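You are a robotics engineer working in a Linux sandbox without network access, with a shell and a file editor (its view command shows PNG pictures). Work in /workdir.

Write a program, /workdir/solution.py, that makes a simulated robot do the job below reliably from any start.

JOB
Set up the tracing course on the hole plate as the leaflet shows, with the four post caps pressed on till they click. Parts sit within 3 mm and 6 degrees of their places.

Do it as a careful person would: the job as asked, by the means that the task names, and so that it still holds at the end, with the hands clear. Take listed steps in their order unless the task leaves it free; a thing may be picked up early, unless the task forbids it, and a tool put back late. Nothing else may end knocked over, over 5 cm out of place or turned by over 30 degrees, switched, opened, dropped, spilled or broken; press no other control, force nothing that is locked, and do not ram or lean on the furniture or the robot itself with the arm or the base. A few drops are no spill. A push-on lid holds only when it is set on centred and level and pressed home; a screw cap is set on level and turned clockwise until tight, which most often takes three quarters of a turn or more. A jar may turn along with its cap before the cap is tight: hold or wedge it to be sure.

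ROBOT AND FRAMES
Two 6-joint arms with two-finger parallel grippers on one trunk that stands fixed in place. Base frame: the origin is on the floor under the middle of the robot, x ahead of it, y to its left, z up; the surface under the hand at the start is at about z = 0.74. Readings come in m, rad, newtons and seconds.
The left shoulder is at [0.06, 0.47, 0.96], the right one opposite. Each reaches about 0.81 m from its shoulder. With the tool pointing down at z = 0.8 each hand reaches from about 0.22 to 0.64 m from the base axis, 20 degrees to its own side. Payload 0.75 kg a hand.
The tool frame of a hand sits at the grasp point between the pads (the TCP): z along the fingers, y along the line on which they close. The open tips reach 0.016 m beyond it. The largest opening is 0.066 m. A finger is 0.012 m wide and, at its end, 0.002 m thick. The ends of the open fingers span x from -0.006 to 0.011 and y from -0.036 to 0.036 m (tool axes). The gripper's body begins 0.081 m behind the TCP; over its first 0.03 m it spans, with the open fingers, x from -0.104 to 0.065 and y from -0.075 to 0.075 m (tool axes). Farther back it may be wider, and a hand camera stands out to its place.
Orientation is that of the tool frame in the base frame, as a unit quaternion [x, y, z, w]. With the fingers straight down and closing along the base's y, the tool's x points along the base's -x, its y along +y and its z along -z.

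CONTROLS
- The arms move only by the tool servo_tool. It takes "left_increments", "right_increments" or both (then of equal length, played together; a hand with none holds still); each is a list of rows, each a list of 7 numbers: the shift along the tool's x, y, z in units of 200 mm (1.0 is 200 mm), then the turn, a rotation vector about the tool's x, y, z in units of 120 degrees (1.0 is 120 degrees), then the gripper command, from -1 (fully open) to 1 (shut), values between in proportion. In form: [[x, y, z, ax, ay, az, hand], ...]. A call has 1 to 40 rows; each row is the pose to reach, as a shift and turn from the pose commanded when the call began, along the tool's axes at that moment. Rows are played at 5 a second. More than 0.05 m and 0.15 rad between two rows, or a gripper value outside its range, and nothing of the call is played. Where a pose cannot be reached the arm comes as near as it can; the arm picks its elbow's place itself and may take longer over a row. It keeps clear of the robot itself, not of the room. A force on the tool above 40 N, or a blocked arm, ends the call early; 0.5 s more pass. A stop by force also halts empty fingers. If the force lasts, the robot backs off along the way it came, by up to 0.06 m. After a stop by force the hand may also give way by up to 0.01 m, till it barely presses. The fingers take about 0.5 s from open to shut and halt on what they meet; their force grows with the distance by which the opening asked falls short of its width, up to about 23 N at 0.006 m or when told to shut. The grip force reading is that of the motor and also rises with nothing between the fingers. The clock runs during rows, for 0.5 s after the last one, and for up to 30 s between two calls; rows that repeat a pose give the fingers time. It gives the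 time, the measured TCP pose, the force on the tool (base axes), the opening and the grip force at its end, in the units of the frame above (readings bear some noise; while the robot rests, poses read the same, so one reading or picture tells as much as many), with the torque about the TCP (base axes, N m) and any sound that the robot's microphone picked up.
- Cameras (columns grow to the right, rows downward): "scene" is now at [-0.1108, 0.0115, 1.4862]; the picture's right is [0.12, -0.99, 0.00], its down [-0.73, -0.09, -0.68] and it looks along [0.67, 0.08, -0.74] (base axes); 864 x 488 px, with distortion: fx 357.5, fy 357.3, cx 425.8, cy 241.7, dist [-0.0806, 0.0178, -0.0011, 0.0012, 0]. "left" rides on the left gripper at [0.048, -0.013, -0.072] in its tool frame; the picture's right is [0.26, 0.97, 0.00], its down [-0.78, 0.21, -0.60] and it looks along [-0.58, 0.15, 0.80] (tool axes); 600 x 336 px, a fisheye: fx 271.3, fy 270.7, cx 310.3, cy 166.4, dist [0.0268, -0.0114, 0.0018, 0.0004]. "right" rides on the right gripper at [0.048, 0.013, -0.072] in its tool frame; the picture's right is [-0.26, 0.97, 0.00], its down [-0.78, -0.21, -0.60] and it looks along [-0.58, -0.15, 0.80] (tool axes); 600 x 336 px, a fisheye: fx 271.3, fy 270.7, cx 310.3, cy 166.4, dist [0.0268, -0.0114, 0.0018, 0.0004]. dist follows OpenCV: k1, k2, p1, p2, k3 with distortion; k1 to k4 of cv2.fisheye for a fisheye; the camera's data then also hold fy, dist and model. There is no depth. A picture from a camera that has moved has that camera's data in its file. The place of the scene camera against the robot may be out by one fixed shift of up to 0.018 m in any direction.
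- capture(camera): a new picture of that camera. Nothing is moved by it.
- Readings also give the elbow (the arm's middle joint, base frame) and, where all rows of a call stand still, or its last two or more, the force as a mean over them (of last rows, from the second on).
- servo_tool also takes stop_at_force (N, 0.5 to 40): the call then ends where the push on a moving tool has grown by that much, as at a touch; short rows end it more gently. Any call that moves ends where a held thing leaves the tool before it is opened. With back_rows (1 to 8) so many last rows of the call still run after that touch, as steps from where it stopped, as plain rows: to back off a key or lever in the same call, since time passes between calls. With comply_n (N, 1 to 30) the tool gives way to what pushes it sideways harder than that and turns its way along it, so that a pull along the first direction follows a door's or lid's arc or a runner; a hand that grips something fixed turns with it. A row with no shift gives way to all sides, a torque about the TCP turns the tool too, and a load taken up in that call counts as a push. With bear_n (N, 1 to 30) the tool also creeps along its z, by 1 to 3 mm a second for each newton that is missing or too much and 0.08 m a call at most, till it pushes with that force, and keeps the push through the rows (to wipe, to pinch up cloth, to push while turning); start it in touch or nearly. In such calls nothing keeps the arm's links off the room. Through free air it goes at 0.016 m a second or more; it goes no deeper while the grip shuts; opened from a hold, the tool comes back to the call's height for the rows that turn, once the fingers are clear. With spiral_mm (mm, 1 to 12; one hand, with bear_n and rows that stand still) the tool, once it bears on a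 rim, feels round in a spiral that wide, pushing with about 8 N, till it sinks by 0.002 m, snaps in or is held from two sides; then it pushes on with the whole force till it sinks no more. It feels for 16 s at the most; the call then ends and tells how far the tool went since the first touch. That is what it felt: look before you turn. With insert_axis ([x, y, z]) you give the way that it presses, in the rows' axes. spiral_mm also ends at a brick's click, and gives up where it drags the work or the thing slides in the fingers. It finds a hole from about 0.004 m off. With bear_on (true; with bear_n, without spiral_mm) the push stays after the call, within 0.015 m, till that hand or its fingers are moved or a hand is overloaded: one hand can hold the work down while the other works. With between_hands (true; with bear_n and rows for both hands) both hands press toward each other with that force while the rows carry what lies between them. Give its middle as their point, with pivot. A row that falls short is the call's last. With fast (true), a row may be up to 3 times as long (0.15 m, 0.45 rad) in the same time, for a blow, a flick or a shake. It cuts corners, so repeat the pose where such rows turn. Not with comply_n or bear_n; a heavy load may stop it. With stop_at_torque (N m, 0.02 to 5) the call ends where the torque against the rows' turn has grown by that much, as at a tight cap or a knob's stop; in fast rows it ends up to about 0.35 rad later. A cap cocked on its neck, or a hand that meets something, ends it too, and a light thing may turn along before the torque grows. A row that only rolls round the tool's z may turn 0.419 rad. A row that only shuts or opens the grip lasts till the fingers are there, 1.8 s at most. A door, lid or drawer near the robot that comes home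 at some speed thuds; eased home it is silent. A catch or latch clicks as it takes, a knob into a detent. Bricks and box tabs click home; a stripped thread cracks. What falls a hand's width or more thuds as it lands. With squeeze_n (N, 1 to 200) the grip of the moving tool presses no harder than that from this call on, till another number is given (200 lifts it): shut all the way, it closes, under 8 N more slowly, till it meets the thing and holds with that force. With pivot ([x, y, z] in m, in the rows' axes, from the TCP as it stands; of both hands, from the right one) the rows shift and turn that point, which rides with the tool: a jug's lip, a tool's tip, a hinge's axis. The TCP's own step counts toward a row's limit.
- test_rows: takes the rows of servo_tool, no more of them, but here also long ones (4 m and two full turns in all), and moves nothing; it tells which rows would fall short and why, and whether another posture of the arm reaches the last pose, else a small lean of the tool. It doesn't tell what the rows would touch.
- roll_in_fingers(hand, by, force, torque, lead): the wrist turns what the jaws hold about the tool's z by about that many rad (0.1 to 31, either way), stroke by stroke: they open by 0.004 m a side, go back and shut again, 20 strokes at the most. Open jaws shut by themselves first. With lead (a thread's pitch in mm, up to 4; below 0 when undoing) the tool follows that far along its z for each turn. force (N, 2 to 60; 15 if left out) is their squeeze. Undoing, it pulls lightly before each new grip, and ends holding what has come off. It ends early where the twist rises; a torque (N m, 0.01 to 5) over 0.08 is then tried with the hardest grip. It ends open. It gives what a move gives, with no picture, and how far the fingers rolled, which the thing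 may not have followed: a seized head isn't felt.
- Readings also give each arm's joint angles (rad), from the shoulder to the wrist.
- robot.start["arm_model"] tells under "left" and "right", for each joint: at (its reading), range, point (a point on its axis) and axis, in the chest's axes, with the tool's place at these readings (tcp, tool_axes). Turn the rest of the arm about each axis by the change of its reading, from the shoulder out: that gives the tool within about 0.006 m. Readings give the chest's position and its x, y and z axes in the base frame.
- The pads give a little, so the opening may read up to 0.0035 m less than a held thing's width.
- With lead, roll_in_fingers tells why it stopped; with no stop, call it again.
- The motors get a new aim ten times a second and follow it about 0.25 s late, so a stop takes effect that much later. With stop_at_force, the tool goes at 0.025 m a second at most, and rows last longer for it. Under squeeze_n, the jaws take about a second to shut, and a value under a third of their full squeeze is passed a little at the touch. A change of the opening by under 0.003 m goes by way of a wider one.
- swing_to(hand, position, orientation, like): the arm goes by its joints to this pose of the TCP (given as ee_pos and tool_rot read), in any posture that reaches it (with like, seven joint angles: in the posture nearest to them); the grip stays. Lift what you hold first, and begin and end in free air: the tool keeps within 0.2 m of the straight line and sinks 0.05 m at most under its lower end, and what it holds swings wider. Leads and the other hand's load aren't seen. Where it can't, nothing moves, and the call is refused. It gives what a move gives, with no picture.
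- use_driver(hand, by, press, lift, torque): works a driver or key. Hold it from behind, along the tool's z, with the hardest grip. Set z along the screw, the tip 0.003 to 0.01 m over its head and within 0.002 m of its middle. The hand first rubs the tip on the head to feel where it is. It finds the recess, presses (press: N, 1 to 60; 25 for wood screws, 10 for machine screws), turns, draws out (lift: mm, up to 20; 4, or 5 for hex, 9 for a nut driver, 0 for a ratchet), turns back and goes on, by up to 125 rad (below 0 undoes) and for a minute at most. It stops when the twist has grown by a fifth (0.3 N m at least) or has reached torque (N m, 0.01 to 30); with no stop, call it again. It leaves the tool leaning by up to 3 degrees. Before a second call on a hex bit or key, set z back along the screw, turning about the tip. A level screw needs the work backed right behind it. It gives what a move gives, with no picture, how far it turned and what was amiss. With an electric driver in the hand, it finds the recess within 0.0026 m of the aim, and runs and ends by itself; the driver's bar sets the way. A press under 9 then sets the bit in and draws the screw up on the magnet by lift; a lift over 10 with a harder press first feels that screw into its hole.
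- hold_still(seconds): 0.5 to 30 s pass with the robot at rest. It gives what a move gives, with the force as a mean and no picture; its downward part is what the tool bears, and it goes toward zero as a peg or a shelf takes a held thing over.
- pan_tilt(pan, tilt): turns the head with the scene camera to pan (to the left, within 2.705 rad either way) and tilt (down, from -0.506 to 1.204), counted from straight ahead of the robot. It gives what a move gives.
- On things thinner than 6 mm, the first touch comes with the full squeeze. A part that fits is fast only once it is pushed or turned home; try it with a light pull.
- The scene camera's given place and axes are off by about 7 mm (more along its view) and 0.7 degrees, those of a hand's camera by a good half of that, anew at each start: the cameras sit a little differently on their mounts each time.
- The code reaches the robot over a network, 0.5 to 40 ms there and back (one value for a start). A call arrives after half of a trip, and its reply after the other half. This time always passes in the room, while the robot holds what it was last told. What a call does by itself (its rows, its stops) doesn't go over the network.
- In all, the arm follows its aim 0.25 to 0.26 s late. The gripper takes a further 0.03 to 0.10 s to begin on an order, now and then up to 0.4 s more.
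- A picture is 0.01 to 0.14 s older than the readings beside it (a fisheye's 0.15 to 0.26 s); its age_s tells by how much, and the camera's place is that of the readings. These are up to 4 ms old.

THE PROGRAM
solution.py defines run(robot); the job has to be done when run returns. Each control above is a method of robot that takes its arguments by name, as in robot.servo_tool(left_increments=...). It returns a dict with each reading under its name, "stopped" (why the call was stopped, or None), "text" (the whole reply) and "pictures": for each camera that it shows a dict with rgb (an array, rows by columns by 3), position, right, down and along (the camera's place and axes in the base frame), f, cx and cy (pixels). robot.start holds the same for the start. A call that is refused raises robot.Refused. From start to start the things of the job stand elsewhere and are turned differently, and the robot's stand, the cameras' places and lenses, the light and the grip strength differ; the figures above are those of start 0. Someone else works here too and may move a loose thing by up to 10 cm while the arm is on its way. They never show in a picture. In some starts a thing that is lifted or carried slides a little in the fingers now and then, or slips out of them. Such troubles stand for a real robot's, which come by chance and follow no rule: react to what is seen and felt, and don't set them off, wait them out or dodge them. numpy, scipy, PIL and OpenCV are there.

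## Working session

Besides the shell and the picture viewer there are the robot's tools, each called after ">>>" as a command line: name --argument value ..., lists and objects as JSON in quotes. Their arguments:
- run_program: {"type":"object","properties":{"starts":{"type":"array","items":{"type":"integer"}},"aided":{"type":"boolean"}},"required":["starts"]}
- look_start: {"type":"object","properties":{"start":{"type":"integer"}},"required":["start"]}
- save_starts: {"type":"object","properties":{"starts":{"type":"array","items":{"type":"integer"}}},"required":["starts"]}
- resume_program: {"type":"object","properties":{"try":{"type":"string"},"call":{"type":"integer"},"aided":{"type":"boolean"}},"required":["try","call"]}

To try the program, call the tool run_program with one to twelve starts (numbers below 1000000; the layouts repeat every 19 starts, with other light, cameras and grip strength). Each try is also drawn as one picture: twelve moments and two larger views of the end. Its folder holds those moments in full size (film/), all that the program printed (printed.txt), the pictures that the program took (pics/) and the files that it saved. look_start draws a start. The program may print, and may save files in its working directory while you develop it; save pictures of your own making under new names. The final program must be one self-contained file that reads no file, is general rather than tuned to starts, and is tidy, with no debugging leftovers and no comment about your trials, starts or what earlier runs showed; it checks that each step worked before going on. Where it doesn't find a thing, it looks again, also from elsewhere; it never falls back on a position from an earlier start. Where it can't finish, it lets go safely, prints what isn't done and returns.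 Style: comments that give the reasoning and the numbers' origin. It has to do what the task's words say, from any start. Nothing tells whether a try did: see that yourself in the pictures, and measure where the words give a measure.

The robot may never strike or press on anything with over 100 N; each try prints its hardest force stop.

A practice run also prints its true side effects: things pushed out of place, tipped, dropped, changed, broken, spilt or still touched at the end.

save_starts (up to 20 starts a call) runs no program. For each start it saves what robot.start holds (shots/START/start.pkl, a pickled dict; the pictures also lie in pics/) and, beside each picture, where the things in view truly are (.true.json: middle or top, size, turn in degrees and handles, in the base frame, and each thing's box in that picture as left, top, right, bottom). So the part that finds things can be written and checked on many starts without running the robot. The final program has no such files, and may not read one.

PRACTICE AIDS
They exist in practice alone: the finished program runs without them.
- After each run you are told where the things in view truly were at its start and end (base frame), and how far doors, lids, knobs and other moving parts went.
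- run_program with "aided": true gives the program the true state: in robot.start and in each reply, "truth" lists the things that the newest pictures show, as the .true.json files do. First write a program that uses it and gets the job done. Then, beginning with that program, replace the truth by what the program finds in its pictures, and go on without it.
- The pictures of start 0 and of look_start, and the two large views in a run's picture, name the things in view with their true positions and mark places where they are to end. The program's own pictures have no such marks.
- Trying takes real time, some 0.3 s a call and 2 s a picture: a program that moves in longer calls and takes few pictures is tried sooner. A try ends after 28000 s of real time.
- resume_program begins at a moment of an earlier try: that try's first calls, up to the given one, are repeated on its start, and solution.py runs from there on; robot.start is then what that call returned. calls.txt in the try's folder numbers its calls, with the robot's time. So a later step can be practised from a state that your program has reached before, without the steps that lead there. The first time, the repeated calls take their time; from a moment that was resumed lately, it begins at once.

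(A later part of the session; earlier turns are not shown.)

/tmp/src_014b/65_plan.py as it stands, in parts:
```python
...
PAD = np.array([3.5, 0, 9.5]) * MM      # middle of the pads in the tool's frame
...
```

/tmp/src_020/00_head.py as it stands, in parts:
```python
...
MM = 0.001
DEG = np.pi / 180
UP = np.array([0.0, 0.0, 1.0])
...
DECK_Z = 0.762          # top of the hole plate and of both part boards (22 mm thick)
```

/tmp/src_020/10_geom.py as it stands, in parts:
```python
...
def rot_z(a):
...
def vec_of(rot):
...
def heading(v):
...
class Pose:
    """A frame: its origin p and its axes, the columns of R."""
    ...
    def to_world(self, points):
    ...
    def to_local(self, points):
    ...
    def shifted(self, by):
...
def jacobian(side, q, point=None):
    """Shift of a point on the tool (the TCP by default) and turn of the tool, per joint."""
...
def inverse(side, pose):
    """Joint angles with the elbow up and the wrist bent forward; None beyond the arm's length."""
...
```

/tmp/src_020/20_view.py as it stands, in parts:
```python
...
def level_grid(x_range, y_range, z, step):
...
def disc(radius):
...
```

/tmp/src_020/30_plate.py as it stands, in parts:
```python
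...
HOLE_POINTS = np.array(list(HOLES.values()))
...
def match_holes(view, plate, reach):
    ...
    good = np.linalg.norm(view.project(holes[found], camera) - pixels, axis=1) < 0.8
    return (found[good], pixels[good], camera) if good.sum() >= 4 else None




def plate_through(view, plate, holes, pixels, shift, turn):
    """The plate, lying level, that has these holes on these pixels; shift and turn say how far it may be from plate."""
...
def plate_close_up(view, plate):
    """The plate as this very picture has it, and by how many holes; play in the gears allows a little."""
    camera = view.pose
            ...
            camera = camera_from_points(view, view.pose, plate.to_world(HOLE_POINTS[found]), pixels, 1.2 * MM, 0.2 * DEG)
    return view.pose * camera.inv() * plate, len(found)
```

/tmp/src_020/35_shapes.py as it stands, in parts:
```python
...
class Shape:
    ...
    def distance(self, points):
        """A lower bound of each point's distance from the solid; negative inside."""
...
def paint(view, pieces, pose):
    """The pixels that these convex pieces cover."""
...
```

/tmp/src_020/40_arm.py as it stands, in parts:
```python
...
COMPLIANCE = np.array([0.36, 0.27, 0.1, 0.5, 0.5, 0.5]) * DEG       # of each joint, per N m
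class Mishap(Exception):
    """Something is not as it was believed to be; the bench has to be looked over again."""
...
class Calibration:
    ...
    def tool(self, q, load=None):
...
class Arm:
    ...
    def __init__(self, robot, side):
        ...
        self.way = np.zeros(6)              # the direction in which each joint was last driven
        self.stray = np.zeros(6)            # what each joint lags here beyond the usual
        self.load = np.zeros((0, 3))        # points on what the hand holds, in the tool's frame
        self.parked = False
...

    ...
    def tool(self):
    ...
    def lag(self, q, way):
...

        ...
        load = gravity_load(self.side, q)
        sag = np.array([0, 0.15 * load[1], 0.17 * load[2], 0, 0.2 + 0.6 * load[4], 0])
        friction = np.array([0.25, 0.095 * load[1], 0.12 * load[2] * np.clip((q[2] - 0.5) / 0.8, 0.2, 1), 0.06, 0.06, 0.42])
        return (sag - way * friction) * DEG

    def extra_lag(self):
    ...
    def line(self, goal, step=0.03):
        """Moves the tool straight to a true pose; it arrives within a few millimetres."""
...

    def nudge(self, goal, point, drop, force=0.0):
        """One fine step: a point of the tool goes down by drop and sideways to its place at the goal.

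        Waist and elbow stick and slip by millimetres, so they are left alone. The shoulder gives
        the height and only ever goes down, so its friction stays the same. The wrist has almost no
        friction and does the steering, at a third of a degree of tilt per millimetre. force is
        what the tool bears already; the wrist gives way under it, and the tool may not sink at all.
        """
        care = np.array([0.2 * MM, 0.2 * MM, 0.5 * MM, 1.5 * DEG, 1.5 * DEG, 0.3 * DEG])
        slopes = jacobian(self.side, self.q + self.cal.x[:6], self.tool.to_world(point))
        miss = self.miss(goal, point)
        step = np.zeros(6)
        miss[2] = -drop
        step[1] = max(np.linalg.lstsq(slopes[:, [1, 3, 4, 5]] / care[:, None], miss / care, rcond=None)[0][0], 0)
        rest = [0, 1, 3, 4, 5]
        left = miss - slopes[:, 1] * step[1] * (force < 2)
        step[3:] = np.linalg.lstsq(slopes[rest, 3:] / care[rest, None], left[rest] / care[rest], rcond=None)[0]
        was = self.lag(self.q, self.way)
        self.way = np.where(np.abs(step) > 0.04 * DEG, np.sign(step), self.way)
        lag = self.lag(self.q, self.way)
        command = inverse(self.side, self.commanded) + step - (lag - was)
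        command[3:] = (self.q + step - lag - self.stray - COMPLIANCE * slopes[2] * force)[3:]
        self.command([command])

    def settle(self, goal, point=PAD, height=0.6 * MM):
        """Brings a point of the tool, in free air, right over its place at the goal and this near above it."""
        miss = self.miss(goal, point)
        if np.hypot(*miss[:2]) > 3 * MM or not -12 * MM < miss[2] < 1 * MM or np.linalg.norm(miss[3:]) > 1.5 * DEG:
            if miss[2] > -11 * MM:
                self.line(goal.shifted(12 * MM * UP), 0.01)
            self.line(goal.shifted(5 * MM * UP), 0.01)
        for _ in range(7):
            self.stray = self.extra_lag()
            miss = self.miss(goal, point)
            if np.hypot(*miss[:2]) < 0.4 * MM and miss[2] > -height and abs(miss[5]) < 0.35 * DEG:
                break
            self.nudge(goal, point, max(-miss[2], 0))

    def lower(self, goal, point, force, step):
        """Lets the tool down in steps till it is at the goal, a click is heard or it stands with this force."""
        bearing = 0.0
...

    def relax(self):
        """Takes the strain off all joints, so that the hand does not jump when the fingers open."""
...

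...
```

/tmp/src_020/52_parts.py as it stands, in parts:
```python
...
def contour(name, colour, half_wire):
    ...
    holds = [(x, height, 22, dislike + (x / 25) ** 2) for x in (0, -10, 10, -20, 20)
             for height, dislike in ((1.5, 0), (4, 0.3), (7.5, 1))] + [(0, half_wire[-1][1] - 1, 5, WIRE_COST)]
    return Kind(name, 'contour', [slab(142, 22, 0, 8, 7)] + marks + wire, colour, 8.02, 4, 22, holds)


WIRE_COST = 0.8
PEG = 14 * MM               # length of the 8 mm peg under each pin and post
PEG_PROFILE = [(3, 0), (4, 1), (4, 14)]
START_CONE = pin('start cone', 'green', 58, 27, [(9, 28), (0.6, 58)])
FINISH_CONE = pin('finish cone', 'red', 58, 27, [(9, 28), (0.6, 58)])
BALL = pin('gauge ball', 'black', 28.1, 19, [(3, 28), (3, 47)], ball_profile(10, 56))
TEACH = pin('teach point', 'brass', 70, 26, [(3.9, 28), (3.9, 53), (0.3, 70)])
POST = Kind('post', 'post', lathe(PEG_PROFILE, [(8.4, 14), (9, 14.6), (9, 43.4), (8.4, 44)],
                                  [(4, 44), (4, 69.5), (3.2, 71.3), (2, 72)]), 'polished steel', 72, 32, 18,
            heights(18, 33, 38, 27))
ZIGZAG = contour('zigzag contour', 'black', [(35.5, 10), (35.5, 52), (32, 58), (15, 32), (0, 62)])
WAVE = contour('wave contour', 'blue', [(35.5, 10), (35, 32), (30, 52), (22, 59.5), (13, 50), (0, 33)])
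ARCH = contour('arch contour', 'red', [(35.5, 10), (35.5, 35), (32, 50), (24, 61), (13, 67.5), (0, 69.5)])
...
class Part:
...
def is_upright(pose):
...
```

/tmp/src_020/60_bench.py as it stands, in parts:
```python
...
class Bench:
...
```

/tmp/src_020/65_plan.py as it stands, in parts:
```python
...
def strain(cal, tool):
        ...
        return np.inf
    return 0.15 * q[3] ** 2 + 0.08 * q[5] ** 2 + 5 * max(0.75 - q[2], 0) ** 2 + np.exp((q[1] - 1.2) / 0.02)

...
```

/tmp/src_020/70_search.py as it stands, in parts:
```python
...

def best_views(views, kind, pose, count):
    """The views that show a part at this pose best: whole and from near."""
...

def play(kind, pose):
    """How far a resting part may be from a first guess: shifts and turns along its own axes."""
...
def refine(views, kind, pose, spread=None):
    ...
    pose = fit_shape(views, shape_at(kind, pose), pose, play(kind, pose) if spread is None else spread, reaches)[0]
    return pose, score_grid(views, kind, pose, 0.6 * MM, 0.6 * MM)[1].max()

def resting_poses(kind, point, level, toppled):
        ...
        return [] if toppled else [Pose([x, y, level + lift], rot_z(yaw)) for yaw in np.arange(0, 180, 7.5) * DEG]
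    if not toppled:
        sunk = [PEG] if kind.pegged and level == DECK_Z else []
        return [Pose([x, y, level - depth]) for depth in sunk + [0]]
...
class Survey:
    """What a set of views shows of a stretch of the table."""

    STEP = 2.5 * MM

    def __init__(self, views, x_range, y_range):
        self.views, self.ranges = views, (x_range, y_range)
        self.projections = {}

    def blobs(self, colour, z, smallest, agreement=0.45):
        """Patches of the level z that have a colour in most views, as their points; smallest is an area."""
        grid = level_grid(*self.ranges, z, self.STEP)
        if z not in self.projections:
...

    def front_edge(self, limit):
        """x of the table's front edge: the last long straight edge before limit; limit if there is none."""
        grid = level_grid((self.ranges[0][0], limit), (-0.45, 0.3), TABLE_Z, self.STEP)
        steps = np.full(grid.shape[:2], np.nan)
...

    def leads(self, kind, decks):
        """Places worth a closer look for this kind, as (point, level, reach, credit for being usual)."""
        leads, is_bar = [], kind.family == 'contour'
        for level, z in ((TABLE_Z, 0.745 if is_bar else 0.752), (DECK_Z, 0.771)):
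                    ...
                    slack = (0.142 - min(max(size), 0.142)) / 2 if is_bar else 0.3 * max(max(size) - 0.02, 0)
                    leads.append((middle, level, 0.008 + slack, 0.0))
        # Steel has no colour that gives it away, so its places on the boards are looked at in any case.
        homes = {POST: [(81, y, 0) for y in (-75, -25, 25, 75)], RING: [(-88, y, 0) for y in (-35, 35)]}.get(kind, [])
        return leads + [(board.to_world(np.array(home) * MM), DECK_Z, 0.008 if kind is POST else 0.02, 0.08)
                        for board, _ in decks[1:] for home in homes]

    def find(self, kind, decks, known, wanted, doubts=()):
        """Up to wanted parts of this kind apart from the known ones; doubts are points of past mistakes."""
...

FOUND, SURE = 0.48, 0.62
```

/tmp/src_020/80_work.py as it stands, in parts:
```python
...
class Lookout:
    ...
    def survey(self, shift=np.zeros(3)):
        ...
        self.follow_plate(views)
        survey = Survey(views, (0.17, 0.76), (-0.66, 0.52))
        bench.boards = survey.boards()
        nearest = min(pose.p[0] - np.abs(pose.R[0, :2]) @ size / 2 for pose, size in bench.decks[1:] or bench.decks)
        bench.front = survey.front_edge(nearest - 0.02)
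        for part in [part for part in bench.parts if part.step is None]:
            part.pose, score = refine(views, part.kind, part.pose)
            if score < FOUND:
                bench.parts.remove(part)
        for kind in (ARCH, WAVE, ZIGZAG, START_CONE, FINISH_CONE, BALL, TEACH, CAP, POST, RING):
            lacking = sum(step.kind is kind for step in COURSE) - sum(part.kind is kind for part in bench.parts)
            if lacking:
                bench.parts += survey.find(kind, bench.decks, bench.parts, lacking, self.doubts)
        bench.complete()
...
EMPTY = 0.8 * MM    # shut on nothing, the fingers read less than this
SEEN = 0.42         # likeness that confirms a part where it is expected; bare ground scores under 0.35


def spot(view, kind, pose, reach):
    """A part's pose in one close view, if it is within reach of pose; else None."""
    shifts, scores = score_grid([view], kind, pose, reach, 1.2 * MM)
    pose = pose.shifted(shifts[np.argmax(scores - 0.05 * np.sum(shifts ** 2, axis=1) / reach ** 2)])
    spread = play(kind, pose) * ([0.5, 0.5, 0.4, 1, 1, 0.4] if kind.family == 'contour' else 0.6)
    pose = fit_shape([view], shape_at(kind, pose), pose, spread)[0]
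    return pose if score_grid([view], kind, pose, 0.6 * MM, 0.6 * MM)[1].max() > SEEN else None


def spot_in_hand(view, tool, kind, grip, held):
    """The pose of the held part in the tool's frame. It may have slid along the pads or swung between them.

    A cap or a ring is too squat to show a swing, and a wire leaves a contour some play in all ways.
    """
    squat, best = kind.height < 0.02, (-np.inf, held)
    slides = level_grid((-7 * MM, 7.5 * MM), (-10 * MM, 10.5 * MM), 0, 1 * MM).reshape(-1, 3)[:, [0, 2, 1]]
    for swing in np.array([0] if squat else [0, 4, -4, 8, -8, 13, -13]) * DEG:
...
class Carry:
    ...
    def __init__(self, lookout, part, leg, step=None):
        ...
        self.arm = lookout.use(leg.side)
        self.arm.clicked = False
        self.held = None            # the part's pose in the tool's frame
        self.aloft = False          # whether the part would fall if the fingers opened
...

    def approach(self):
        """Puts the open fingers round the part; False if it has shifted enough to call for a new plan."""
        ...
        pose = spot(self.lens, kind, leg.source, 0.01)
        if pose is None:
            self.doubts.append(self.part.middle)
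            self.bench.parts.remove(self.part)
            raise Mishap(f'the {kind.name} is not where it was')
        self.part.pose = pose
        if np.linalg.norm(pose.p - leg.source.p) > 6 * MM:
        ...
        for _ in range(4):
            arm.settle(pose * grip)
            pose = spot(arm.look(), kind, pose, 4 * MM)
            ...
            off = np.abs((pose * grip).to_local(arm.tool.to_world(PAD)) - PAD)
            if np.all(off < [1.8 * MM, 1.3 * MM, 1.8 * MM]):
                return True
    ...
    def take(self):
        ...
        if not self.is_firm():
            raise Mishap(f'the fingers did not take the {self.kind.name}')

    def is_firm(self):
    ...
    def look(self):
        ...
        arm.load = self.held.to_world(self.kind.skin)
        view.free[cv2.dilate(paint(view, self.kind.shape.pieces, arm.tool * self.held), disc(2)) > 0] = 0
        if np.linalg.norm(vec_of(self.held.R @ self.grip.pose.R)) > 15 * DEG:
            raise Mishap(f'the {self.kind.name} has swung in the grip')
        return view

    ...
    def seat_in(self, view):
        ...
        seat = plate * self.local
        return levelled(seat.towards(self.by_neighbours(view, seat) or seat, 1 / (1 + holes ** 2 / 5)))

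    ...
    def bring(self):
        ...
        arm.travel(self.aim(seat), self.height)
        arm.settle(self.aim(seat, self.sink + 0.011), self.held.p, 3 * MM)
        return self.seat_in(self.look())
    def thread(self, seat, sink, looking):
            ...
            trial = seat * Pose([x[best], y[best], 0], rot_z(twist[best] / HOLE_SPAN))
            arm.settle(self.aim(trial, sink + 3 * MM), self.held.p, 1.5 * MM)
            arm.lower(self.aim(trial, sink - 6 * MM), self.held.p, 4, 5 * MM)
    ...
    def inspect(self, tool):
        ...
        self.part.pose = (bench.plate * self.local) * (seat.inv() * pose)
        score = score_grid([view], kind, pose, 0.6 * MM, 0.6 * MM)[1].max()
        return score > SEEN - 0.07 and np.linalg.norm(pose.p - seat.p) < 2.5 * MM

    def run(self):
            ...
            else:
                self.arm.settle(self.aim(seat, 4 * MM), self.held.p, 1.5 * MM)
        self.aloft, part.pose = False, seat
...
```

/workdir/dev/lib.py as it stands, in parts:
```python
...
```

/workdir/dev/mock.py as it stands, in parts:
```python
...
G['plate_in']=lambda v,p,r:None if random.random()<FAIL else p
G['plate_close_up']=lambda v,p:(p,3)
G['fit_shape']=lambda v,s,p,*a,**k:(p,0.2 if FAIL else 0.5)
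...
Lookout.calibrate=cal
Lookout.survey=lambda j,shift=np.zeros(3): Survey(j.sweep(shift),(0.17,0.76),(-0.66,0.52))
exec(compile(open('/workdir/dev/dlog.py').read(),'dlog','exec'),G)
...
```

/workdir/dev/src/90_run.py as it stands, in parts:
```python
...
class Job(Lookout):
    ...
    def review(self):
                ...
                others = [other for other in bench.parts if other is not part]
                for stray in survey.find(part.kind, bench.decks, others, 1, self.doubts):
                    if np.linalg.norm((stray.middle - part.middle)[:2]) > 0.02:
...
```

View /tmp/g.png

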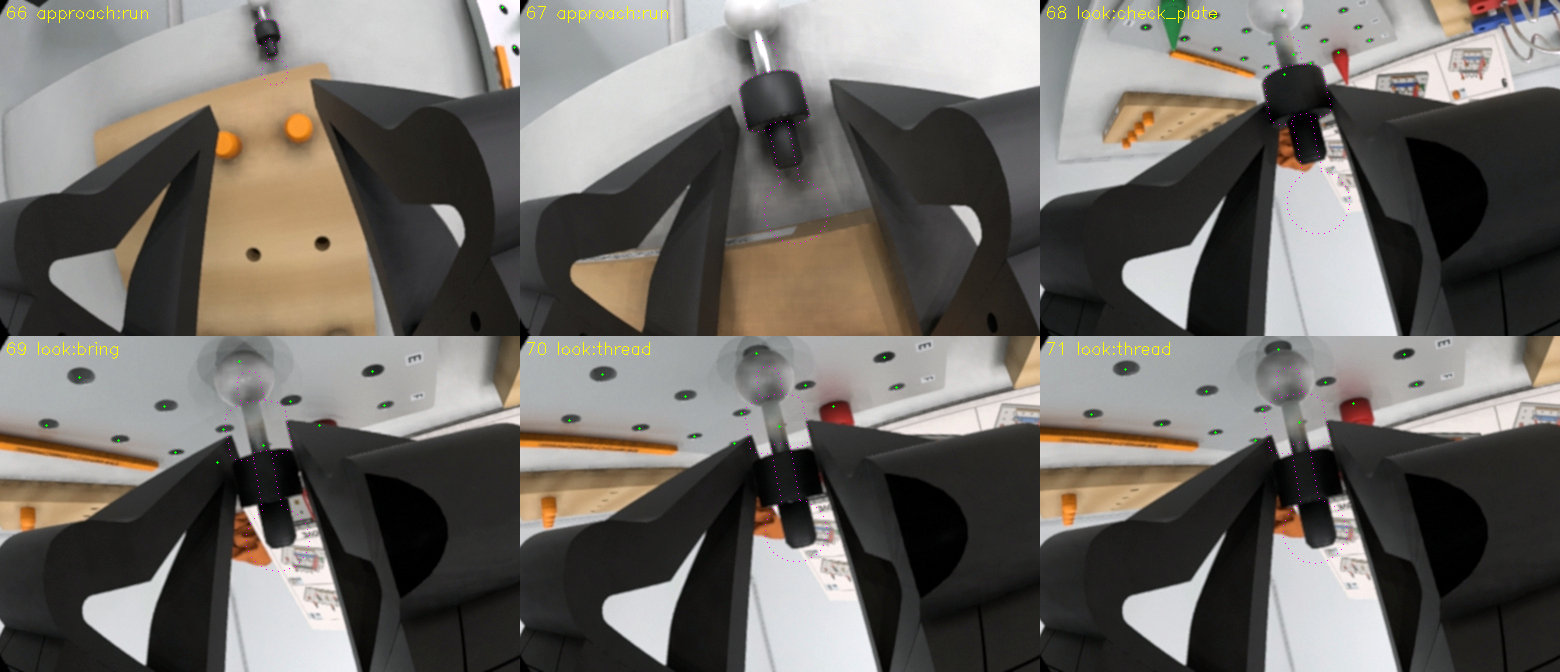

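```bash
cd /workdir/dev; grep -B14 -A16 "no way to bring" ../runs/020_start1/log.txt | grep -vE "settle|plate \(" | cut -c1-250; cat > t_l3.py <<'E'
from rv import *
import collections
out=collections.defaultdict(list)
for name in sys.argv[1:]:
    d=loadrun(name)
    for n,s in enumerate(d['shots']):
        if not s['fits']: continue
        k,new,old=s['fits'][0]; kind=KINDS[k]; v=mkview(s)
        sc=score_grid([v],kind,Pose(*new),0.6*MM,0.6*MM)[1].max()
        out[(s['tag'].split(':')[0],k)].append((round(float(sc),2),name[9:],n))
for k in sorted(out):
    o=sorted(out[k]); print(k,len(o),'med',o[len(o)//2][0],o[:4])
E
python3 t_l3.py $(ls /workdir/runs | grep -E '^020')
```

```text
t=1599 ring at E4 left tilt 20 pad [0.  0.  7.8] cost 0.5 from [401 143 762] to [502  -7 800] q [ 44  30 107  -4  22   8] [ 51  63  34 -12  67  37] open [34. 34.]
    #229 spot [-0.   0.1  0. ] [0. 0. 0.] 0.76
    #230 spot [-1.3 -0.2 -0.1] [0. 0. 0.] 0.73
    #231 inhand [ 2.2  0.2 -1.6] [-0.1  0.6  0. ] 0.66 gap 19.0
    #232 inhand [ 0.3  0.1 -0.3] [-0.1  0.   0. ] 0.66 gap 19.0
    #232 seat [ 0.1 -0.8 -0.7] holes 4 nb [ 0.1  0.4 -0.6]
      thread aim [ 0.  0. 14.] got [-1.2  1.7 12.8] sink 20.0 rot [0.3 1.3 0.1] F [-9 10  1] 1.4,-0.1,3.6|-0 -0.5,0.2,2.8|1 -0.6,2.0,-1.2|1
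      press aim [-1.2  1.7 -2.5] got [-0.7  1.9 -0.3] sink 20.0 rot [ 0.8  1.5 -0.1] F [-8  9  7] 0.1,0.3,10.1|1 -0.6,0.2,6.5|3 -0.4,1.1,2.9|5 0.5,-0.0,2.2|5
    #233 seat [ 0.3 -0.3 -0.5] holes 5 nb [ 0.3  0.1 -0.4]
    #233 check [-0.  -0.  -0.1] [-0. -0.  0.] 0.57
!! MISHAP there is no way to bring the ring at E1
survey #250 plate [434.8 -58.9 762. ] -6.8 front 0.288 back 0.622 boards [([490.9, 177.0], -1), ([495.3, -381.5], 1)]
    cap [418, -458, 761]; cap [416, -358, 761]; cap [414, -309, 761]; ring [403, 213, 761]; cap [417, -409, 761]
t=1687 stage ring left tilt 10 pad [0.  0.  7.8] cost 0.3 from [403 213 762] to [322  80 740] q [ 37  28 110   1  33  -4] [56 36 99  1 35 -5] open [34. 34.]
    #250 spot [-0.7  0.3 -0. ] [0. 0. 0.] 0.77
    #251 spot [-0.2 -1.2 -0.6] [0. 0. 0.] 0.76
    #252 inhand [ 1.2  0.3 -0.9] [ 0.1 -0.1  0. ] 0.57 gap 18.4
      press aim [ 0.   0.  -2.5] got [ 0.5  0.6 -1.2] sink 0.0 rot [ 0.5 -0.1 -0. ] F [-1  2 10] 0.8,-0.3,1.8|2 0.8,-0.1,1.3|8
    #253 spot [ 1.8  0.6 -0.1] [0. 0. 0.] 0.68
t=1716 ring at E1 right tilt 10 pad [0.  0.  7.8] cost 0.3 from [324  81 740] to [ 487 -126  800] q [64 62 46  1 62 -6] [41 43 71 -7 58 41] open [34. 34.]
    #254 spot [-2.5 -1.4 -0.1] [0. 0. 0.] 0.71
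('approach', 'arch contour') 56 med 0.7 [(0.58, '6', 122), (0.59, '6', 145), (0.61, '6', 124), (0.61, '6', 144)]
('approach', 'cap') 98 med 0.79 [(0.72, '5', 193), (0.73, '16', 389), (0.73, '5', 203), (0.74, '16', 388)]
('approach', 'finish cone') 33 med 0.74 [(0.65, '1', 59), (0.68, '8', 58), (0.69, '3', 41), (0.7, '0', 37)]
('approach', 'gauge ball') 42 med 0.69 [(0.33, '1', 67), (0.37, '1', 66), (0.47, '8', 85), (0.51, '8', 67)]
('approach', 'post') 148 med 0.68 [(0.25, '2', 198), (0.28, '2', 119), (0.34, '2', 216), (0.35, '2', 181)]
('approach', 'ring') 38 med 0.81 [(0.64, '1', 255), (0.71, '0', 132), (0.71, '16', 384), (0.76, '1', 230)]
('approach', 'start cone') 33 med 0.74 [(0.57, '8', 53), (0.65, '2', 32), (0.66, '6', 53), (0.68, '0', 32)]
('approach', 'teach point') 27 med 0.76 [(0.53, '6', 71), (0.63, '1', 105), (0.66, '3', 74), (0.67, '16', 76)]
('approach', 'wave contour') 75 med 0.63 [(0.51, '1', 175), (0.54, '1', 156), (0.54, '1', 176), (0.55, '1', 155)]
('approach', 'zigzag contour') 38 med 0.63 [(0.49, '16', 179), (0.5, '5', 143), (0.5, '5', 144), (0.52, '16', 176)]
('inspect', 'arch contour') 9 med 0.74 [(0.58, '5', 182), (0.69, '16', 368), (0.7, '8', 255), (0.72, '3', 149)]
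('inspect', 'cap') 32 med 0.69 [(0.5, '6', 218), (0.53, '1', 268), (0.53, '8', 283), (0.62, '0', 168)]
('inspect', 'finish cone') 8 med 0.72 [(0.66, '1', 65), (0.67, '0', 43), (0.69, '3', 66), (0.7, '6', 64)]
('inspect', 'gauge ball') 10 med 0.69 [(0.56, '1', 99), (0.66, '1', 104), (0.66, '8', 89), (0.67, '0', 50)]
('inspect', 'post') 30 med 0.61 [(0.41, '0', 70), (0.45, '6', 91), (0.51, '3', 119), (0.51, '8', 125)]
('inspect', 'ring') 17 med 0.79 [(0.37, '1', 233), (0.56, '0', 135), (0.56, '0', 140), (0.58, '1', 258)]
('inspect', 'start cone') 8 med 0.7 [(0.61, '2', 36), (0.68, '0', 36), (0.68, '6', 59), (0.69, '8', 57)]
('inspect', 'teach point') 8 med 0.69 [(0.56, '6', 77), (0.66, '1', 111), (0.67, '3', 79), (0.68, '0', 56)]
('inspect', 'wave contour') 10 med 0.72 [(0.37, '16', 277), (0.51, '8', 240), (0.62, '5', 175), (0.68, '1', 222)]
('inspect', 'zigzag contour') 9 med 0.74 [(0.58, '3', 132), (0.67, '0', 112), (0.67, '5', 120), (0.7, '16', 153)]
('look', 'arch contour') 29 med 0.75 [(0.44, '3', 146), (0.68, '5', 181), (0.68, '6', 168), (0.69, '3', 147)]
('look', 'cap') 60 med 0.68 [(0.43, '1', 266), (0.52, '1', 267), (0.52, '6', 216), (0.53, '6', 210)]
('look', 'finish cone') 20 med 0.71 [(0.66, '6', 63), (0.67, '0', 41), (0.67, '0', 42), (0.67, '6', 62)]
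('look', 'gauge ball') 33 med 0.7 [(0.08, '1', 71), (0.08, '1', 77), (0.09, '1', 70), (0.09, '1', 76)]
('look', 'post') 70 med 0.65 [(0.55, '5', 62), (0.55, '8', 123), (0.55, '8', 142), (0.56, '8', 172)]
('look', 'ring') 32 med 0.69 [(0.46, '16', 376), (0.51, '5', 190), (0.58, '6', 172), (0.59, '3', 152)]
('look', 'start cone') 18 med 0.7 [(0.66, '5', 35), (0.67, '6', 58), (0.68, '0', 35), (0.69, '1', 35)]
('look', 'teach point') 18 med 0.75 [(0.67, '6', 75), (0.7, '6', 76), (0.72, '1', 110), (0.74, '0', 55)]
('look', 'wave contour') 26 med 0.64 [(0.57, '0', 115), (0.57, '1', 220), (0.57, '3', 135), (0.59, '3', 136)]
('look', 'zigzag contour') 31 med 0.61 [(0.52, '0', 108), (0.54, '0', 107), (0.55, '1', 140), (0.56, '1', 142)]
```

```bash
cd /workdir/dev; cat > e2.py <<'E'
from ed import *
sub('40_arm.py',
"""        self.stray = np.zeros(6)            # what each joint lags here beyond the usual
""","""        self.stray = np.zeros(6)            # what each joint is expected to lag beyond the usual
        self.yaw_slack = 2 * DEG            # how well fine steps have to keep the tool's heading
""",
"""0.17 * load[2], 0, 0.2 + 0.6 * load[4], 0])
        friction = np.array([0.25, 0.095 * load[1], 0.12 * load[2] * np.clip((q[2] - 0.5) / 0.8, 0.2, 1), 0.06, 0.06, 0.42])
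""","""0.17 * load[2], 0.28 * load[3], 0.03 + 0.3 * load[4], 0])
        bent = np.clip((q[2] - 0.5) / 0.8, 0.2, 1)
        friction = np.array([0.25, 0.095 * load[1], 0.12 * load[2] * bent, 0.1, 0.1, 0.35])
""")
between('40_arm.py','    def nudge','    def relax','''    def nudge(self, goal, point, drop, force=0.0):
        """One fine step: a point of the tool goes down by drop and sideways to its place at the goal.

        Waist and elbow stick and slip by millimetres, so they are left to rest on their friction.
        The shoulder gives the height and only ever goes down, so its friction stays the same. The
        wrist has almost none and does the steering, at a third of a degree of tilt per millimetre.
        force is what the tool bears already; the wrist gives way under it.
        """
        care = np.array([0.2 * MM, 0.2 * MM, 0.5 * MM, 1.5 * DEG, 1.5 * DEG, self.yaw_slack])
        slopes = jacobian(self.side, self.q + self.cal.x[:6], self.tool.to_world(point))
        miss = self.miss(goal, point)
        step = np.zeros(6)
        miss[2] = -drop
        if drop > 0:
            step[1] = max(np.linalg.lstsq(slopes[:, [1, 3, 4, 5]] / care[:, None], miss / care, rcond=None)[0][0], 0)
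        rest = [0, 1, 3, 4, 5]
        left = miss - slopes[:, 1] * step[1] * (force < 2)
        step[3:] = np.linalg.lstsq(slopes[rest, 3:] / care[rest, None], left[rest] / care[rest], rcond=None)[0]
        was = self.lag(self.q, self.way)
        self.way = np.where(np.abs(step) > 0.04 * DEG, np.sign(step), 0)
        self.way[1] = 1 if drop > 0 else 0.3
        lag = self.lag(self.q, self.way)
        command = inverse(self.side, self.commanded) + step - (lag - was)
        command[3:] = (self.q + step - lag - self.stray - COMPLIANCE * slopes[2] * force)[3:]
        self.command([command])

    def settle(self, goal, point, slack):
        """Brings a point of the tool, in free air, to within slack of its place at the goal, from above.

        Every call lands about a millimetre off, and 0.6 of that error recurs in the next one.
        """
        for _ in range(3):
            miss = self.miss(goal, point)
            if np.hypot(*miss[:2]) > 3 * MM or not -12 * MM < miss[2] < 2 * slack or np.linalg.norm(miss[3:]) > 2.5 * DEG:
                if miss[2] > -11 * MM:
                    self.line(goal.shifted(13 * MM * UP), 0.01)
                self.line(goal.shifted(6 * MM * UP), 0.01)
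            for _ in range(6):
                self.stray = 0.6 * self.extra_lag()
                miss = self.miss(goal, point)
                if miss[2] > 2 * slack:
                    break
                low_enough = miss[2] > -1.2 * slack
                if low_enough and np.hypot(*miss[:2]) < slack and abs(miss[5]) < 1.3 * self.yaw_slack:
                    return
                self.nudge(goal, point, 0 if low_enough else max(-miss[2] - 1 * MM, 0.8 * MM))

    def lower(self, goal, point, force, step):
        """Lets the tool down in steps till it is at the goal, a click is heard or it stands with this force."""
        bearing = 0.0
        for _ in range(30):
            left = -self.miss(goal, point)[2]
            if left < 0.5 * MM or self.clicked:
                break
            self.nudge(goal, point, step if bearing > 2 else min(left, step), max(bearing, 0))
            self.stray[3:] *= 0.6
            bearing = self.bearing()
            if bearing > force and left + self.miss(goal, point)[2] < 1.2 * MM or bearing > force + 6:
                break

''')
sub('65_plan.py',"5 * max(0.75 - q[2], 0) ** 2","25 * max(0.8 - q[2], 0) ** 2")
sub('30_plate.py','''"""The plate as this very picture has it, and by how many holes; play in the gears allows a little."""''','''"""The plate as this very picture has it, and the holes that show; play in the gears allows a little."""''',
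"* plate, len(found)","* plate, found",
"""if good.sum() >= 4 else None




def""","""if good.sum() >= 4 else None


def""")
sub('80_work.py',
"SEEN = 0.42         # likeness that confirms a part where it is expected; bare ground scores under 0.35",
"SEEN = 0.38         # likeness that confirms a part where it is expected: it scores 0.5 to 0.8, bare ground under 0.3",
"1 / (1 + holes ** 2 / 5)","1 / (1 + len(holes) ** 2 / 5)",
"""        self.arm.clicked = False
        self.held""","""        self.arm.clicked, self.arm.yaw_slack = False, (0.4 if part.kind.family == 'contour' else 2) * DEG
        self.held""",
"arm.settle(pose * grip)","arm.settle(pose * grip, PAD, 1.1 * MM)",
"np.all(off < [1.8 * MM, 1.3 * MM, 1.8 * MM])","np.all(off < [2.2 * MM, 1.6 * MM, 2.5 * MM])",
"""        if pose is None:
            self.doubts.append(self.part.middle)
            self.bench.parts.remove(self.part)
            raise Mishap(f'the {kind.name} is not where it was')
""","""        if pose is None:
            self.forget('is not where it was')
""",
"""            raise Mishap(f'the fingers did not take the {self.kind.name}')
""","""            self.forget('was not there for the fingers to take')
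""",
"""    def approach(self):""","""    def forget(self, why):
        \"\"\"Takes the part off the map, so that it is sought anew.\"\"\"
        self.doubts.append(self.part.middle)
        self.bench.parts.remove(self.part)
        raise Mishap(f'the {self.kind.name} {why}')

    def approach(self):""",
"""        view.free[cv2.dilate(paint(view, self.kind.shape.pieces, arm.tool * self.held), disc(2)) > 0] = 0
        if np.linalg.norm(vec_of(self.held.R @ self.grip.pose.R)) > 15 * DEG:
            raise Mishap(f'the {self.kind.name} has swung in the grip')
""","""        swing = np.linalg.norm(vec_of(self.held.R @ self.grip.pose.R))
        if swing > 15 * DEG or score_at([view], self.kind, arm.tool * self.held) < SEEN - 0.13:
            raise Mishap(f'the {self.kind.name} does not sit in the fingers as it should')
        view.free[cv2.dilate(paint(view, self.kind.shape.pieces, arm.tool * self.held), disc(2)) > 0] = 0
""",
"""        score = score_grid([view], kind, pose, 0.6 * MM, 0.6 * MM)[1].max()
        return score > SEEN - 0.07 and""","""        return score_at([view], kind, pose) > SEEN - 0.1 and""",
"arm.settle(self.aim(trial, sink + 3 * MM), self.held.p, 1.5 * MM)","arm.settle(self.aim(trial, sink + 4 * MM), self.held.p, 1.3 * MM)",
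"self.aim(seat, self.sink + 0.011), self.held.p, 3 * MM)","self.aim(seat, self.sink + 0.012), self.held.p, 2.5 * MM)",
"self.arm.settle(self.aim(seat, 4 * MM), self.held.p, 1.5 * MM)","self.arm.settle(self.aim(seat, 5 * MM), self.held.p, 1.5 * MM)",
"""        for part in [part for part in bench.parts if part.step is None]:
            part.pose, score = refine(views, part.kind, part.pose)
            if score < FOUND:
                bench.parts.remove(part)
        for kind in (ARCH, WAVE, ZIGZAG, START_CONE, FINISH_CONE, BALL, TEACH, CAP, POST, RING):
""","""        for part in list(bench.parts):
            if bench.on_plate(part.pose) and part.kind.pegged and bench.socket(part.kind, part.pose):
                if not survey.is_filled(part.pose.p):
                    bench.parts.remove(part)
            elif part.step is None:
                part.pose, score = refine(views, part.kind, part.pose)
                if score < FOUND:
                    bench.parts.remove(part)
        # The steel parts come last, when all that could be taken for them is accounted for.
        for kind in (ARCH, WAVE, ZIGZAG, START_CONE, FINISH_CONE, BALL, TEACH, CAP, RING, POST):
""",
"""        survey = Survey(views, (0.17, 0.76), (-0.66, 0.52))
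        bench.boards = survey.boards()
        nearest = min(pose.p[0] - np.abs(pose.R[0, :2]) @ size / 2 for pose, size in bench.decks[1:] or bench.decks)
        bench.front = survey.front_edge(nearest - 0.02)
""","""        survey = Survey(views, bench, self.doubts)
        bench.boards = survey.boards()
        bench.front = survey.front_edge()
""",
"survey.find(kind, bench.decks, bench.parts, lacking, self.doubts)","survey.find(kind, bench.parts, lacking)",
)
between('80_work.py','def spot(','def spot_in_hand','''def spot(view, kind, pose, reach):
    """A part's pose in one close view, if it is within reach of pose; else None."""
    guesses, fits = [pose], []
    if kind.pegged and not is_upright(pose):        # from afar it looks much the same end for end
        middle = pose.to_world(kind.middle * UP)
        guesses.append(Pose(middle, rot_z(np.pi)) * Pose(-middle) * pose)
    for guess in guesses:
        shifts, scores = score_grid([view], kind, guess, reach, 1.2 * MM)
        guess = guess.shifted(shifts[np.argmax(scores - 0.05 * np.sum(shifts ** 2, axis=1) / reach ** 2)])
        spread = play(kind, guess) * ([0.5, 0.5, 0.4, 1, 1, 0.4] if kind.family == 'contour' else 0.6)
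        fits.append(fit_shape([view], shape_at(kind, guess), guess, spread)[0])
    scores = [score_at([view], kind, fit) for fit in fits]
    return fits[int(np.argmax(scores))] if max(scores) > SEEN else None


''')
sub('90_run.py',"survey.find(part.kind, bench.decks, others, 1, self.doubts)","survey.find(part.kind, others, 1)")
sub('70_search.py',
"""def best_views(""","""FOUND = 0.42        # likeness that makes a find worth going to; from afar true parts score 0.47 to 0.8
SURE = 0.55         # likeness that ends the search


def best_views(""",
"""


FOUND, SURE = 0.48, 0.62""","",
"""def play(""","""def score_at(views, kind, pose):
    return score_grid(views, kind, pose, 0.6 * MM, 0.6 * MM)[1].max()


def play(""",
"return pose, score_grid(views, kind, pose, 0.6 * MM, 0.6 * MM)[1].max()","return pose, score_at(views, kind, pose)",
"""    if not toppled:
        sunk""","""    if toppled and kind is RING:                    # too flat to stay on its edge
        return []
    if not toppled:
        sunk""",
'''    """What a set of views shows of a stretch of the table."""

    STEP = 2.5 * MM

    def __init__(self, views, x_range, y_range):
        self.views, self.ranges = views, (x_range, y_range)
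        self.projections = {}
''','''    """What a set of views shows of the bench. doubts are points where a closer look did not bear out a find."""

    RANGES = (0.17, 0.76), (-0.66, 0.52)        # in x and y: all that the hands can reach
    STEP = 2.5 * MM

    def __init__(self, views, bench, doubts):
        self.views, self.bench, self.doubts = views, bench, doubts
        self.projections = {}
        empty = {hole for view in views for hole in plate_close_up(view, bench.plate)[1]}
        self.filled = bench.plate.to_world(np.delete(HOLE_POINTS, list(empty), axis=0))

    def is_filled(self, point):
        """Whether the plate's hole at this point shows as empty in none of the views."""
        return np.any(np.linalg.norm((self.filled - point)[:, :2], axis=1) < 0.01)
''',
"level_grid(*self.ranges, z, self.STEP)","level_grid(*self.RANGES, z, self.STEP)",
'''    def front_edge(self, limit):
        """x of the table's front edge: the last long straight edge before limit; limit if there is none."""
        grid = level_grid((self.ranges[0][0], limit),''','''    def front_edge(self):
        """x of the table's front edge: the last long straight edge before the boards, else just before them."""
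        decks = self.bench.decks
        limit = min(pose.p[0] - np.abs(pose.R[0, :2]) @ size / 2 for pose, size in decks[1:] or decks) - 0.02
        grid = level_grid((self.RANGES[0][0], limit),''',
'''    def leads(self, kind, decks):''','''    def leads(self, kind):''',
"leads, is_bar = [], kind.family == 'contour'","leads, decks, is_bar = [], self.bench.decks, kind.family == 'contour'",
"leads.append((middle, level, 0.008 + slack, 0.0))","leads.append((middle, level, 0.008 + slack, -0.15 * (middle[0] < self.bench.front)))",
"""        return leads + [(board.to_world(np.array(home) * MM), DECK_Z, 0.008 if kind is POST else 0.02, 0.08)
                        for board, _ in decks[1:] for home in homes]
""","""        leads += [(board.to_world(np.array(home) * MM), DECK_Z, 0.008 if kind is POST else 0.02, 0.08)
                  for board in self.bench.boards for home in homes]
        return leads + [(hole, DECK_Z, 2 * MM, 0.12) for hole in self.filled if kind.pegged]
""")
between('70_search.py','    def find(',None,'''    def find(self, kind, known, wanted):
        """Up to wanted parts of this kind apart from the known ones."""
        found, leads = [], self.leads(kind)

        def is_new(part, others):
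            return all(other.kind.shape.distance(other.pose.to_local([part.middle]))[0] > 3 * MM for other in others)

        for toppled in (False, True):
            guesses = []
            for point, level, reach, credit in leads:
                # A usual place earns its credit only for the usual way of standing there.
                poses = resting_poses(kind, point, level, toppled)[:None if credit <= 0 else int(not toppled)]
                views = best_views(self.views, kind, poses[0], 3) if poses else []
                for pose in poses if views else []:
                    shifts, scores = score_grid(views, kind, pose, reach, max(2 * MM, reach / 12))
                    guesses.append((scores.max() + credit, credit, Part(kind, pose.shifted(shifts[scores.argmax()]))))
            guesses = sorted((guess for guess in guesses if is_new(guess[2], known)), key=lambda guess: -guess[0])
            for _, credit, part in guesses[:3 * wanted + 3]:
                part.pose, score = refine(self.views, kind, part.pose)
                if score + credit > FOUND:
                    mistakes = sum(np.linalg.norm(part.middle - point) < 0.02 for point in self.doubts)
                    found.append((score + credit - 0.1 * mistakes, part))
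            chosen = []
            for score, part in sorted(found, key=lambda entry: -entry[0]):
                if is_new(part, known + [other for _, other in chosen]):
                    chosen.append((score, part))
            # A pin may look upright from afar when it lies, so that is always tried too.
            if len(chosen) >= wanted and chosen[wanted - 1][0] > SURE and kind.family != 'pin':
                break
        return [part for _, part in chosen[:wanted]]
''')
sub('52_parts.py',"""             for height, dislike in ((1.5, 0), (4, 0.3), (7.5, 1))] + [(0, half_wire[-1][1] - 1, 5, WIRE_COST)]
""","""             for height, dislike in ((1.5, 0), (4, 0.3), (7.5, 1))]
    holds.append((0, half_wire[-1][1] - 1, 5, 0.8))         # by the middle of its wire, where the bar is hemmed in
""","WIRE_COST = 0.8\n","")
E
python3 e2.py; sed -i 's/Survey(j.sweep(shift),(0.17,0.76),(-0.66,0.52))/Survey(j.sweep(shift),j.bench,[])/; s/lambda v,p:(p,3)/lambda v,p:(p,[1,2,3])/' mock.py; cat t_plan.py t_why.py tb.py
```

```text
from tb import *
cals={s:Calibration(s) for s in SIDES}
def desc(legs):
    if legs is None: return 'NONE'
    return '>'.join('%s%d'%(l.side[0].upper(),round(l.grip.tilt/DEG))+('w' if l.grip.width<0.01 else '@%d,%d'%tuple(l.grip.pad[[0,2]]*1000) if l.grip.width>0.021 else '') for l in legs)+'(%.1f)'%(sum(l.cost-LEG_COST for l in legs))
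for s in map(int,sys.argv[1:]):
    b=truth_bench(s); free=list(b.parts); out=[]; t0=time.time()
    for st in COURSE:
        c=[p for p in free if p.kind is st.kind]
        if not c: out.append('?'); continue
        p=min(c,key=lambda p:np.linalg.norm(p.pose.p-b.plate.p)); t1=time.time(); legs=Planner(b,cals,p).route(b.place(st)); free.remove(p); p.pose=b.place(st)
        out.append(st.kind.name[:2]+':'+desc(legs)+('[%.0fs]'%(time.time()-t1) if time.time()-t1>5 else ''))
    print(s,'%.0fs'%(time.time()-t0),' '.join(out),flush=True)
from tb import *
import collections
cals={s:Calibration(s) for s in SIDES}
def why(s,idx,shift=None):
    b=truth_bench(s); free=list(b.parts)
    if shift is not None: b.plate=b.plate.nudged(np.r_[shift[0],shift[1],0,0,0,shift[2]*DEG])
    for st in COURSE[:idx+1]:
        p=min([p for p in free if p.kind is st.kind],key=lambda p:np.linalg.norm(p.pose.p-b.plate.p)); free.remove(p)
        if st is not COURSE[idx]: p.pose=b.place(st)
    pl=Planner(b,cals,p)
    for name,pose in (('src',p.pose),('dst',b.place(st))):
        S=Station(pl,pose); out=collections.defaultdict(list)
        for side in SIDES:
            for n,(c,g) in enumerate(pl.grips):
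                h=S.hold(side,n)[0]
                if h<np.inf: out[side].append(round(np.arctan2(g.R[0,2],-g.R[2,2])/DEG))
        print(s,st.name,name,(pose.p*1000).round(),round(heading(pose.R[:,0])/DEG),{k:sorted(set(v)) for k,v in out.items()})
    print('  stops',len(pl.stops()))
if __name__=='__main__':
    why(5,10); why(16,10); why(7,9)
from lib import *
KINDS={k.name:k for k in (START_CONE,FINISH_CONE,BALL,TEACH,ZIGZAG,WAVE,ARCH)}; KINDS.update({'course post':POST,'spacer ring':RING,'post cap':CAP})
def truth_bench(s):
    T=things(s); p=one(s,'hole plate'); plate=Pose([*p['centre'][:2],DECK_Z],rot_z(p['yaw']*DEG))
    posts=[t for t in T if t['name']=='course post']; B=Pose([*np.mean([t['centre'][:2] for t in posts],0),DECK_Z],rot_z((posts[0]['yaw']+90)*DEG))*Pose([-0.081,0,0])
    t=one(s,'arch contour'); A=Pose([*t['centre'][:2],DECK_Z],rot_z((t['yaw']+90)*DEG))*Pose([-0.034,0,0])
    if s==5: A=Pose([0.475,0.268,DECK_Z],rot_z(4*DEG))
    b=Bench(plate); b.boards=[A,B]; b.front=B.p[0]-0.125-0.08
    for t in T:
        k=KINDS.get(t['name'])
        if k is None or k is CAP: continue
        if t['tilt']>20:
            R=rot_z(LY.get(s,t['yaw'])*DEG)@rot_y(np.pi/2); pose=Pose(np.array(t['centre'])-R[:,2]*k.height/2,R); pose.p[2]=TABLE_Z+0.01
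        else: pose=Pose([*t['centre'][:2],t['foot_top_z'][0]+(0.002 if s==5 and k is WAVE else 0)],rot_z(t['yaw']*DEG))
        b.parts.append(Part(k,pose))
    b.parts+=[Part(CAP,B*Pose([-0.08,y,0])) for y in (-.075,-.025,.025,.075)]
    b.complete(); return b
LY={1:183,16:181,4:183,7:-88,18:117}
def lying():
    from surv import load
    for s,k in ((1,BALL),(16,BALL),(4,FINISH_CONE),(7,FINISH_CONE),(18,START_CONE)):
        V,sc,plate,G,fl=load(s); S=Survey([V[k] for k in (0,3,8,11)]+V[16:28],(0.22,0.74),(-0.66,0.5)); B=S.boards(); decks=[(plate,PLATE_SIZE)]+[(b,BOARD_SIZE) for b in B]
        P=S.find(k,decks,[],1); print(s,[(p.middle,heading(p.pose.R[:,2])/DEG,p.pose.R[2,2]) for p in P],one(s,k.name))
if __name__=='__main__': lying()
```

```bash
cd /workdir/dev; python3 - <<'E'
s=open('t_why.py').read()
s=s.replace("for n,(c,g) in enumerate(pl.grips):","for n,g in enumerate(pl.grips):").replace("out[side].append(round(np.arctan2(g.R[0,2],-g.R[2,2])/DEG))","out[side+('w' if g.width<0.01 else '')].append(round(g.tilt/DEG))")
s=s.replace("p=min([p for p in free if p.kind is st.kind],key=lambda p:np.linalg.norm(p.pose.p-b.plate.p)); free.remove(p)","c=[p for p in free if p.kind is st.kind]\n        if not c: continue\n        p=min(c,key=lambda p:np.linalg.norm(p.pose.p-b.plate.p)); free.remove(p)")
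s=s.replace("    why(5,10); why(16,10); why(7,9)","    why(int(sys.argv[1]),int(sys.argv[2]))").replace("print('  stops',len(pl.stops()))","print('  stops',[((x.pose.p[:2]*1000).round().tolist(),round(heading(x.pose.R[:,0])/DEG)) for x in pl.stops()],'front',b.front,b.back,[(x.p,heading(x.R[:,0])/DEG) for x in [b.plate]+b.boards])")
open('t_why.py','w').write(s)
E
python3 t_why.py 7 9; python3 mock.py 3 0.45 2>&1 | tail -3; ls /workdir/shots/7/pics
```

```text
7 wave contour at B1-E1 src [625. 220. 770.] -90 {'left': [-40, -35, -30, -25, -20, -15, -10, 15, 20, 25, 30, 35, 40, 45, 50], 'leftw': [-40, -35, -30, -25, -20, 20, 25, 30, 35, 40, 45, 50]}
7 wave contour at B1-E1 dst [630. -37. 792.] 105 {}
  stops [([364.0, -20.0], 90), ([384.0, -20.0], 70), ([384.0, -20.0], 110), ([404.0, -20.0], 130), ([364.0, -80.0], 90), ([364.0, 40.0], 90), ([424.0, -20.0], 90), ([384.0, -80.0], 70), ([384.0, -80.0], 110), ([384.0, 40.0], 110), ([404.0, -80.0], 50), ([404.0, -80.0], 130), ([444.0, -40.0], 110), ([404.0, 40.0], 50), ([364.0, -140.0], 90), ([424.0, -80.0], 90), ([364.0, 100.0], 90), ([384.0, -140.0], 70), ([384.0, -140.0], 110), ([384.0, 100.0], 110), ([404.0, -140.0], 50), ([404.0, -140.0], 130), ([444.0, -100.0], 110), ([424.0, 80.0], 0), ([364.0, -200.0], 90), ([424.0, -140.0], 155), ([364.0, 160.0], 90), ([384.0, -200.0], 70), ([424.0, -180.0], 25), ([424.0, -180.0], 0), ([364.0, 220.0], 90)] front 0.329 0.6912857050038312 [(array([ 0.572, -0.053,  0.762]), np.float64(105.0)), (array([0.536, 0.22 , 0.762]), np.float64(0.0)), (array([ 0.534, -0.33 ,  0.762]), np.float64(0.0))]
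Looking again: the hole plate is not where it was
The course is set up.
calls 682 t 805.2000000000032
000_left.json
000_left.png
000_left.true.json
000_right.json
000_right.png
000_right.true.json
000_scene.json
000_scene.png
000_scene.true.json
```

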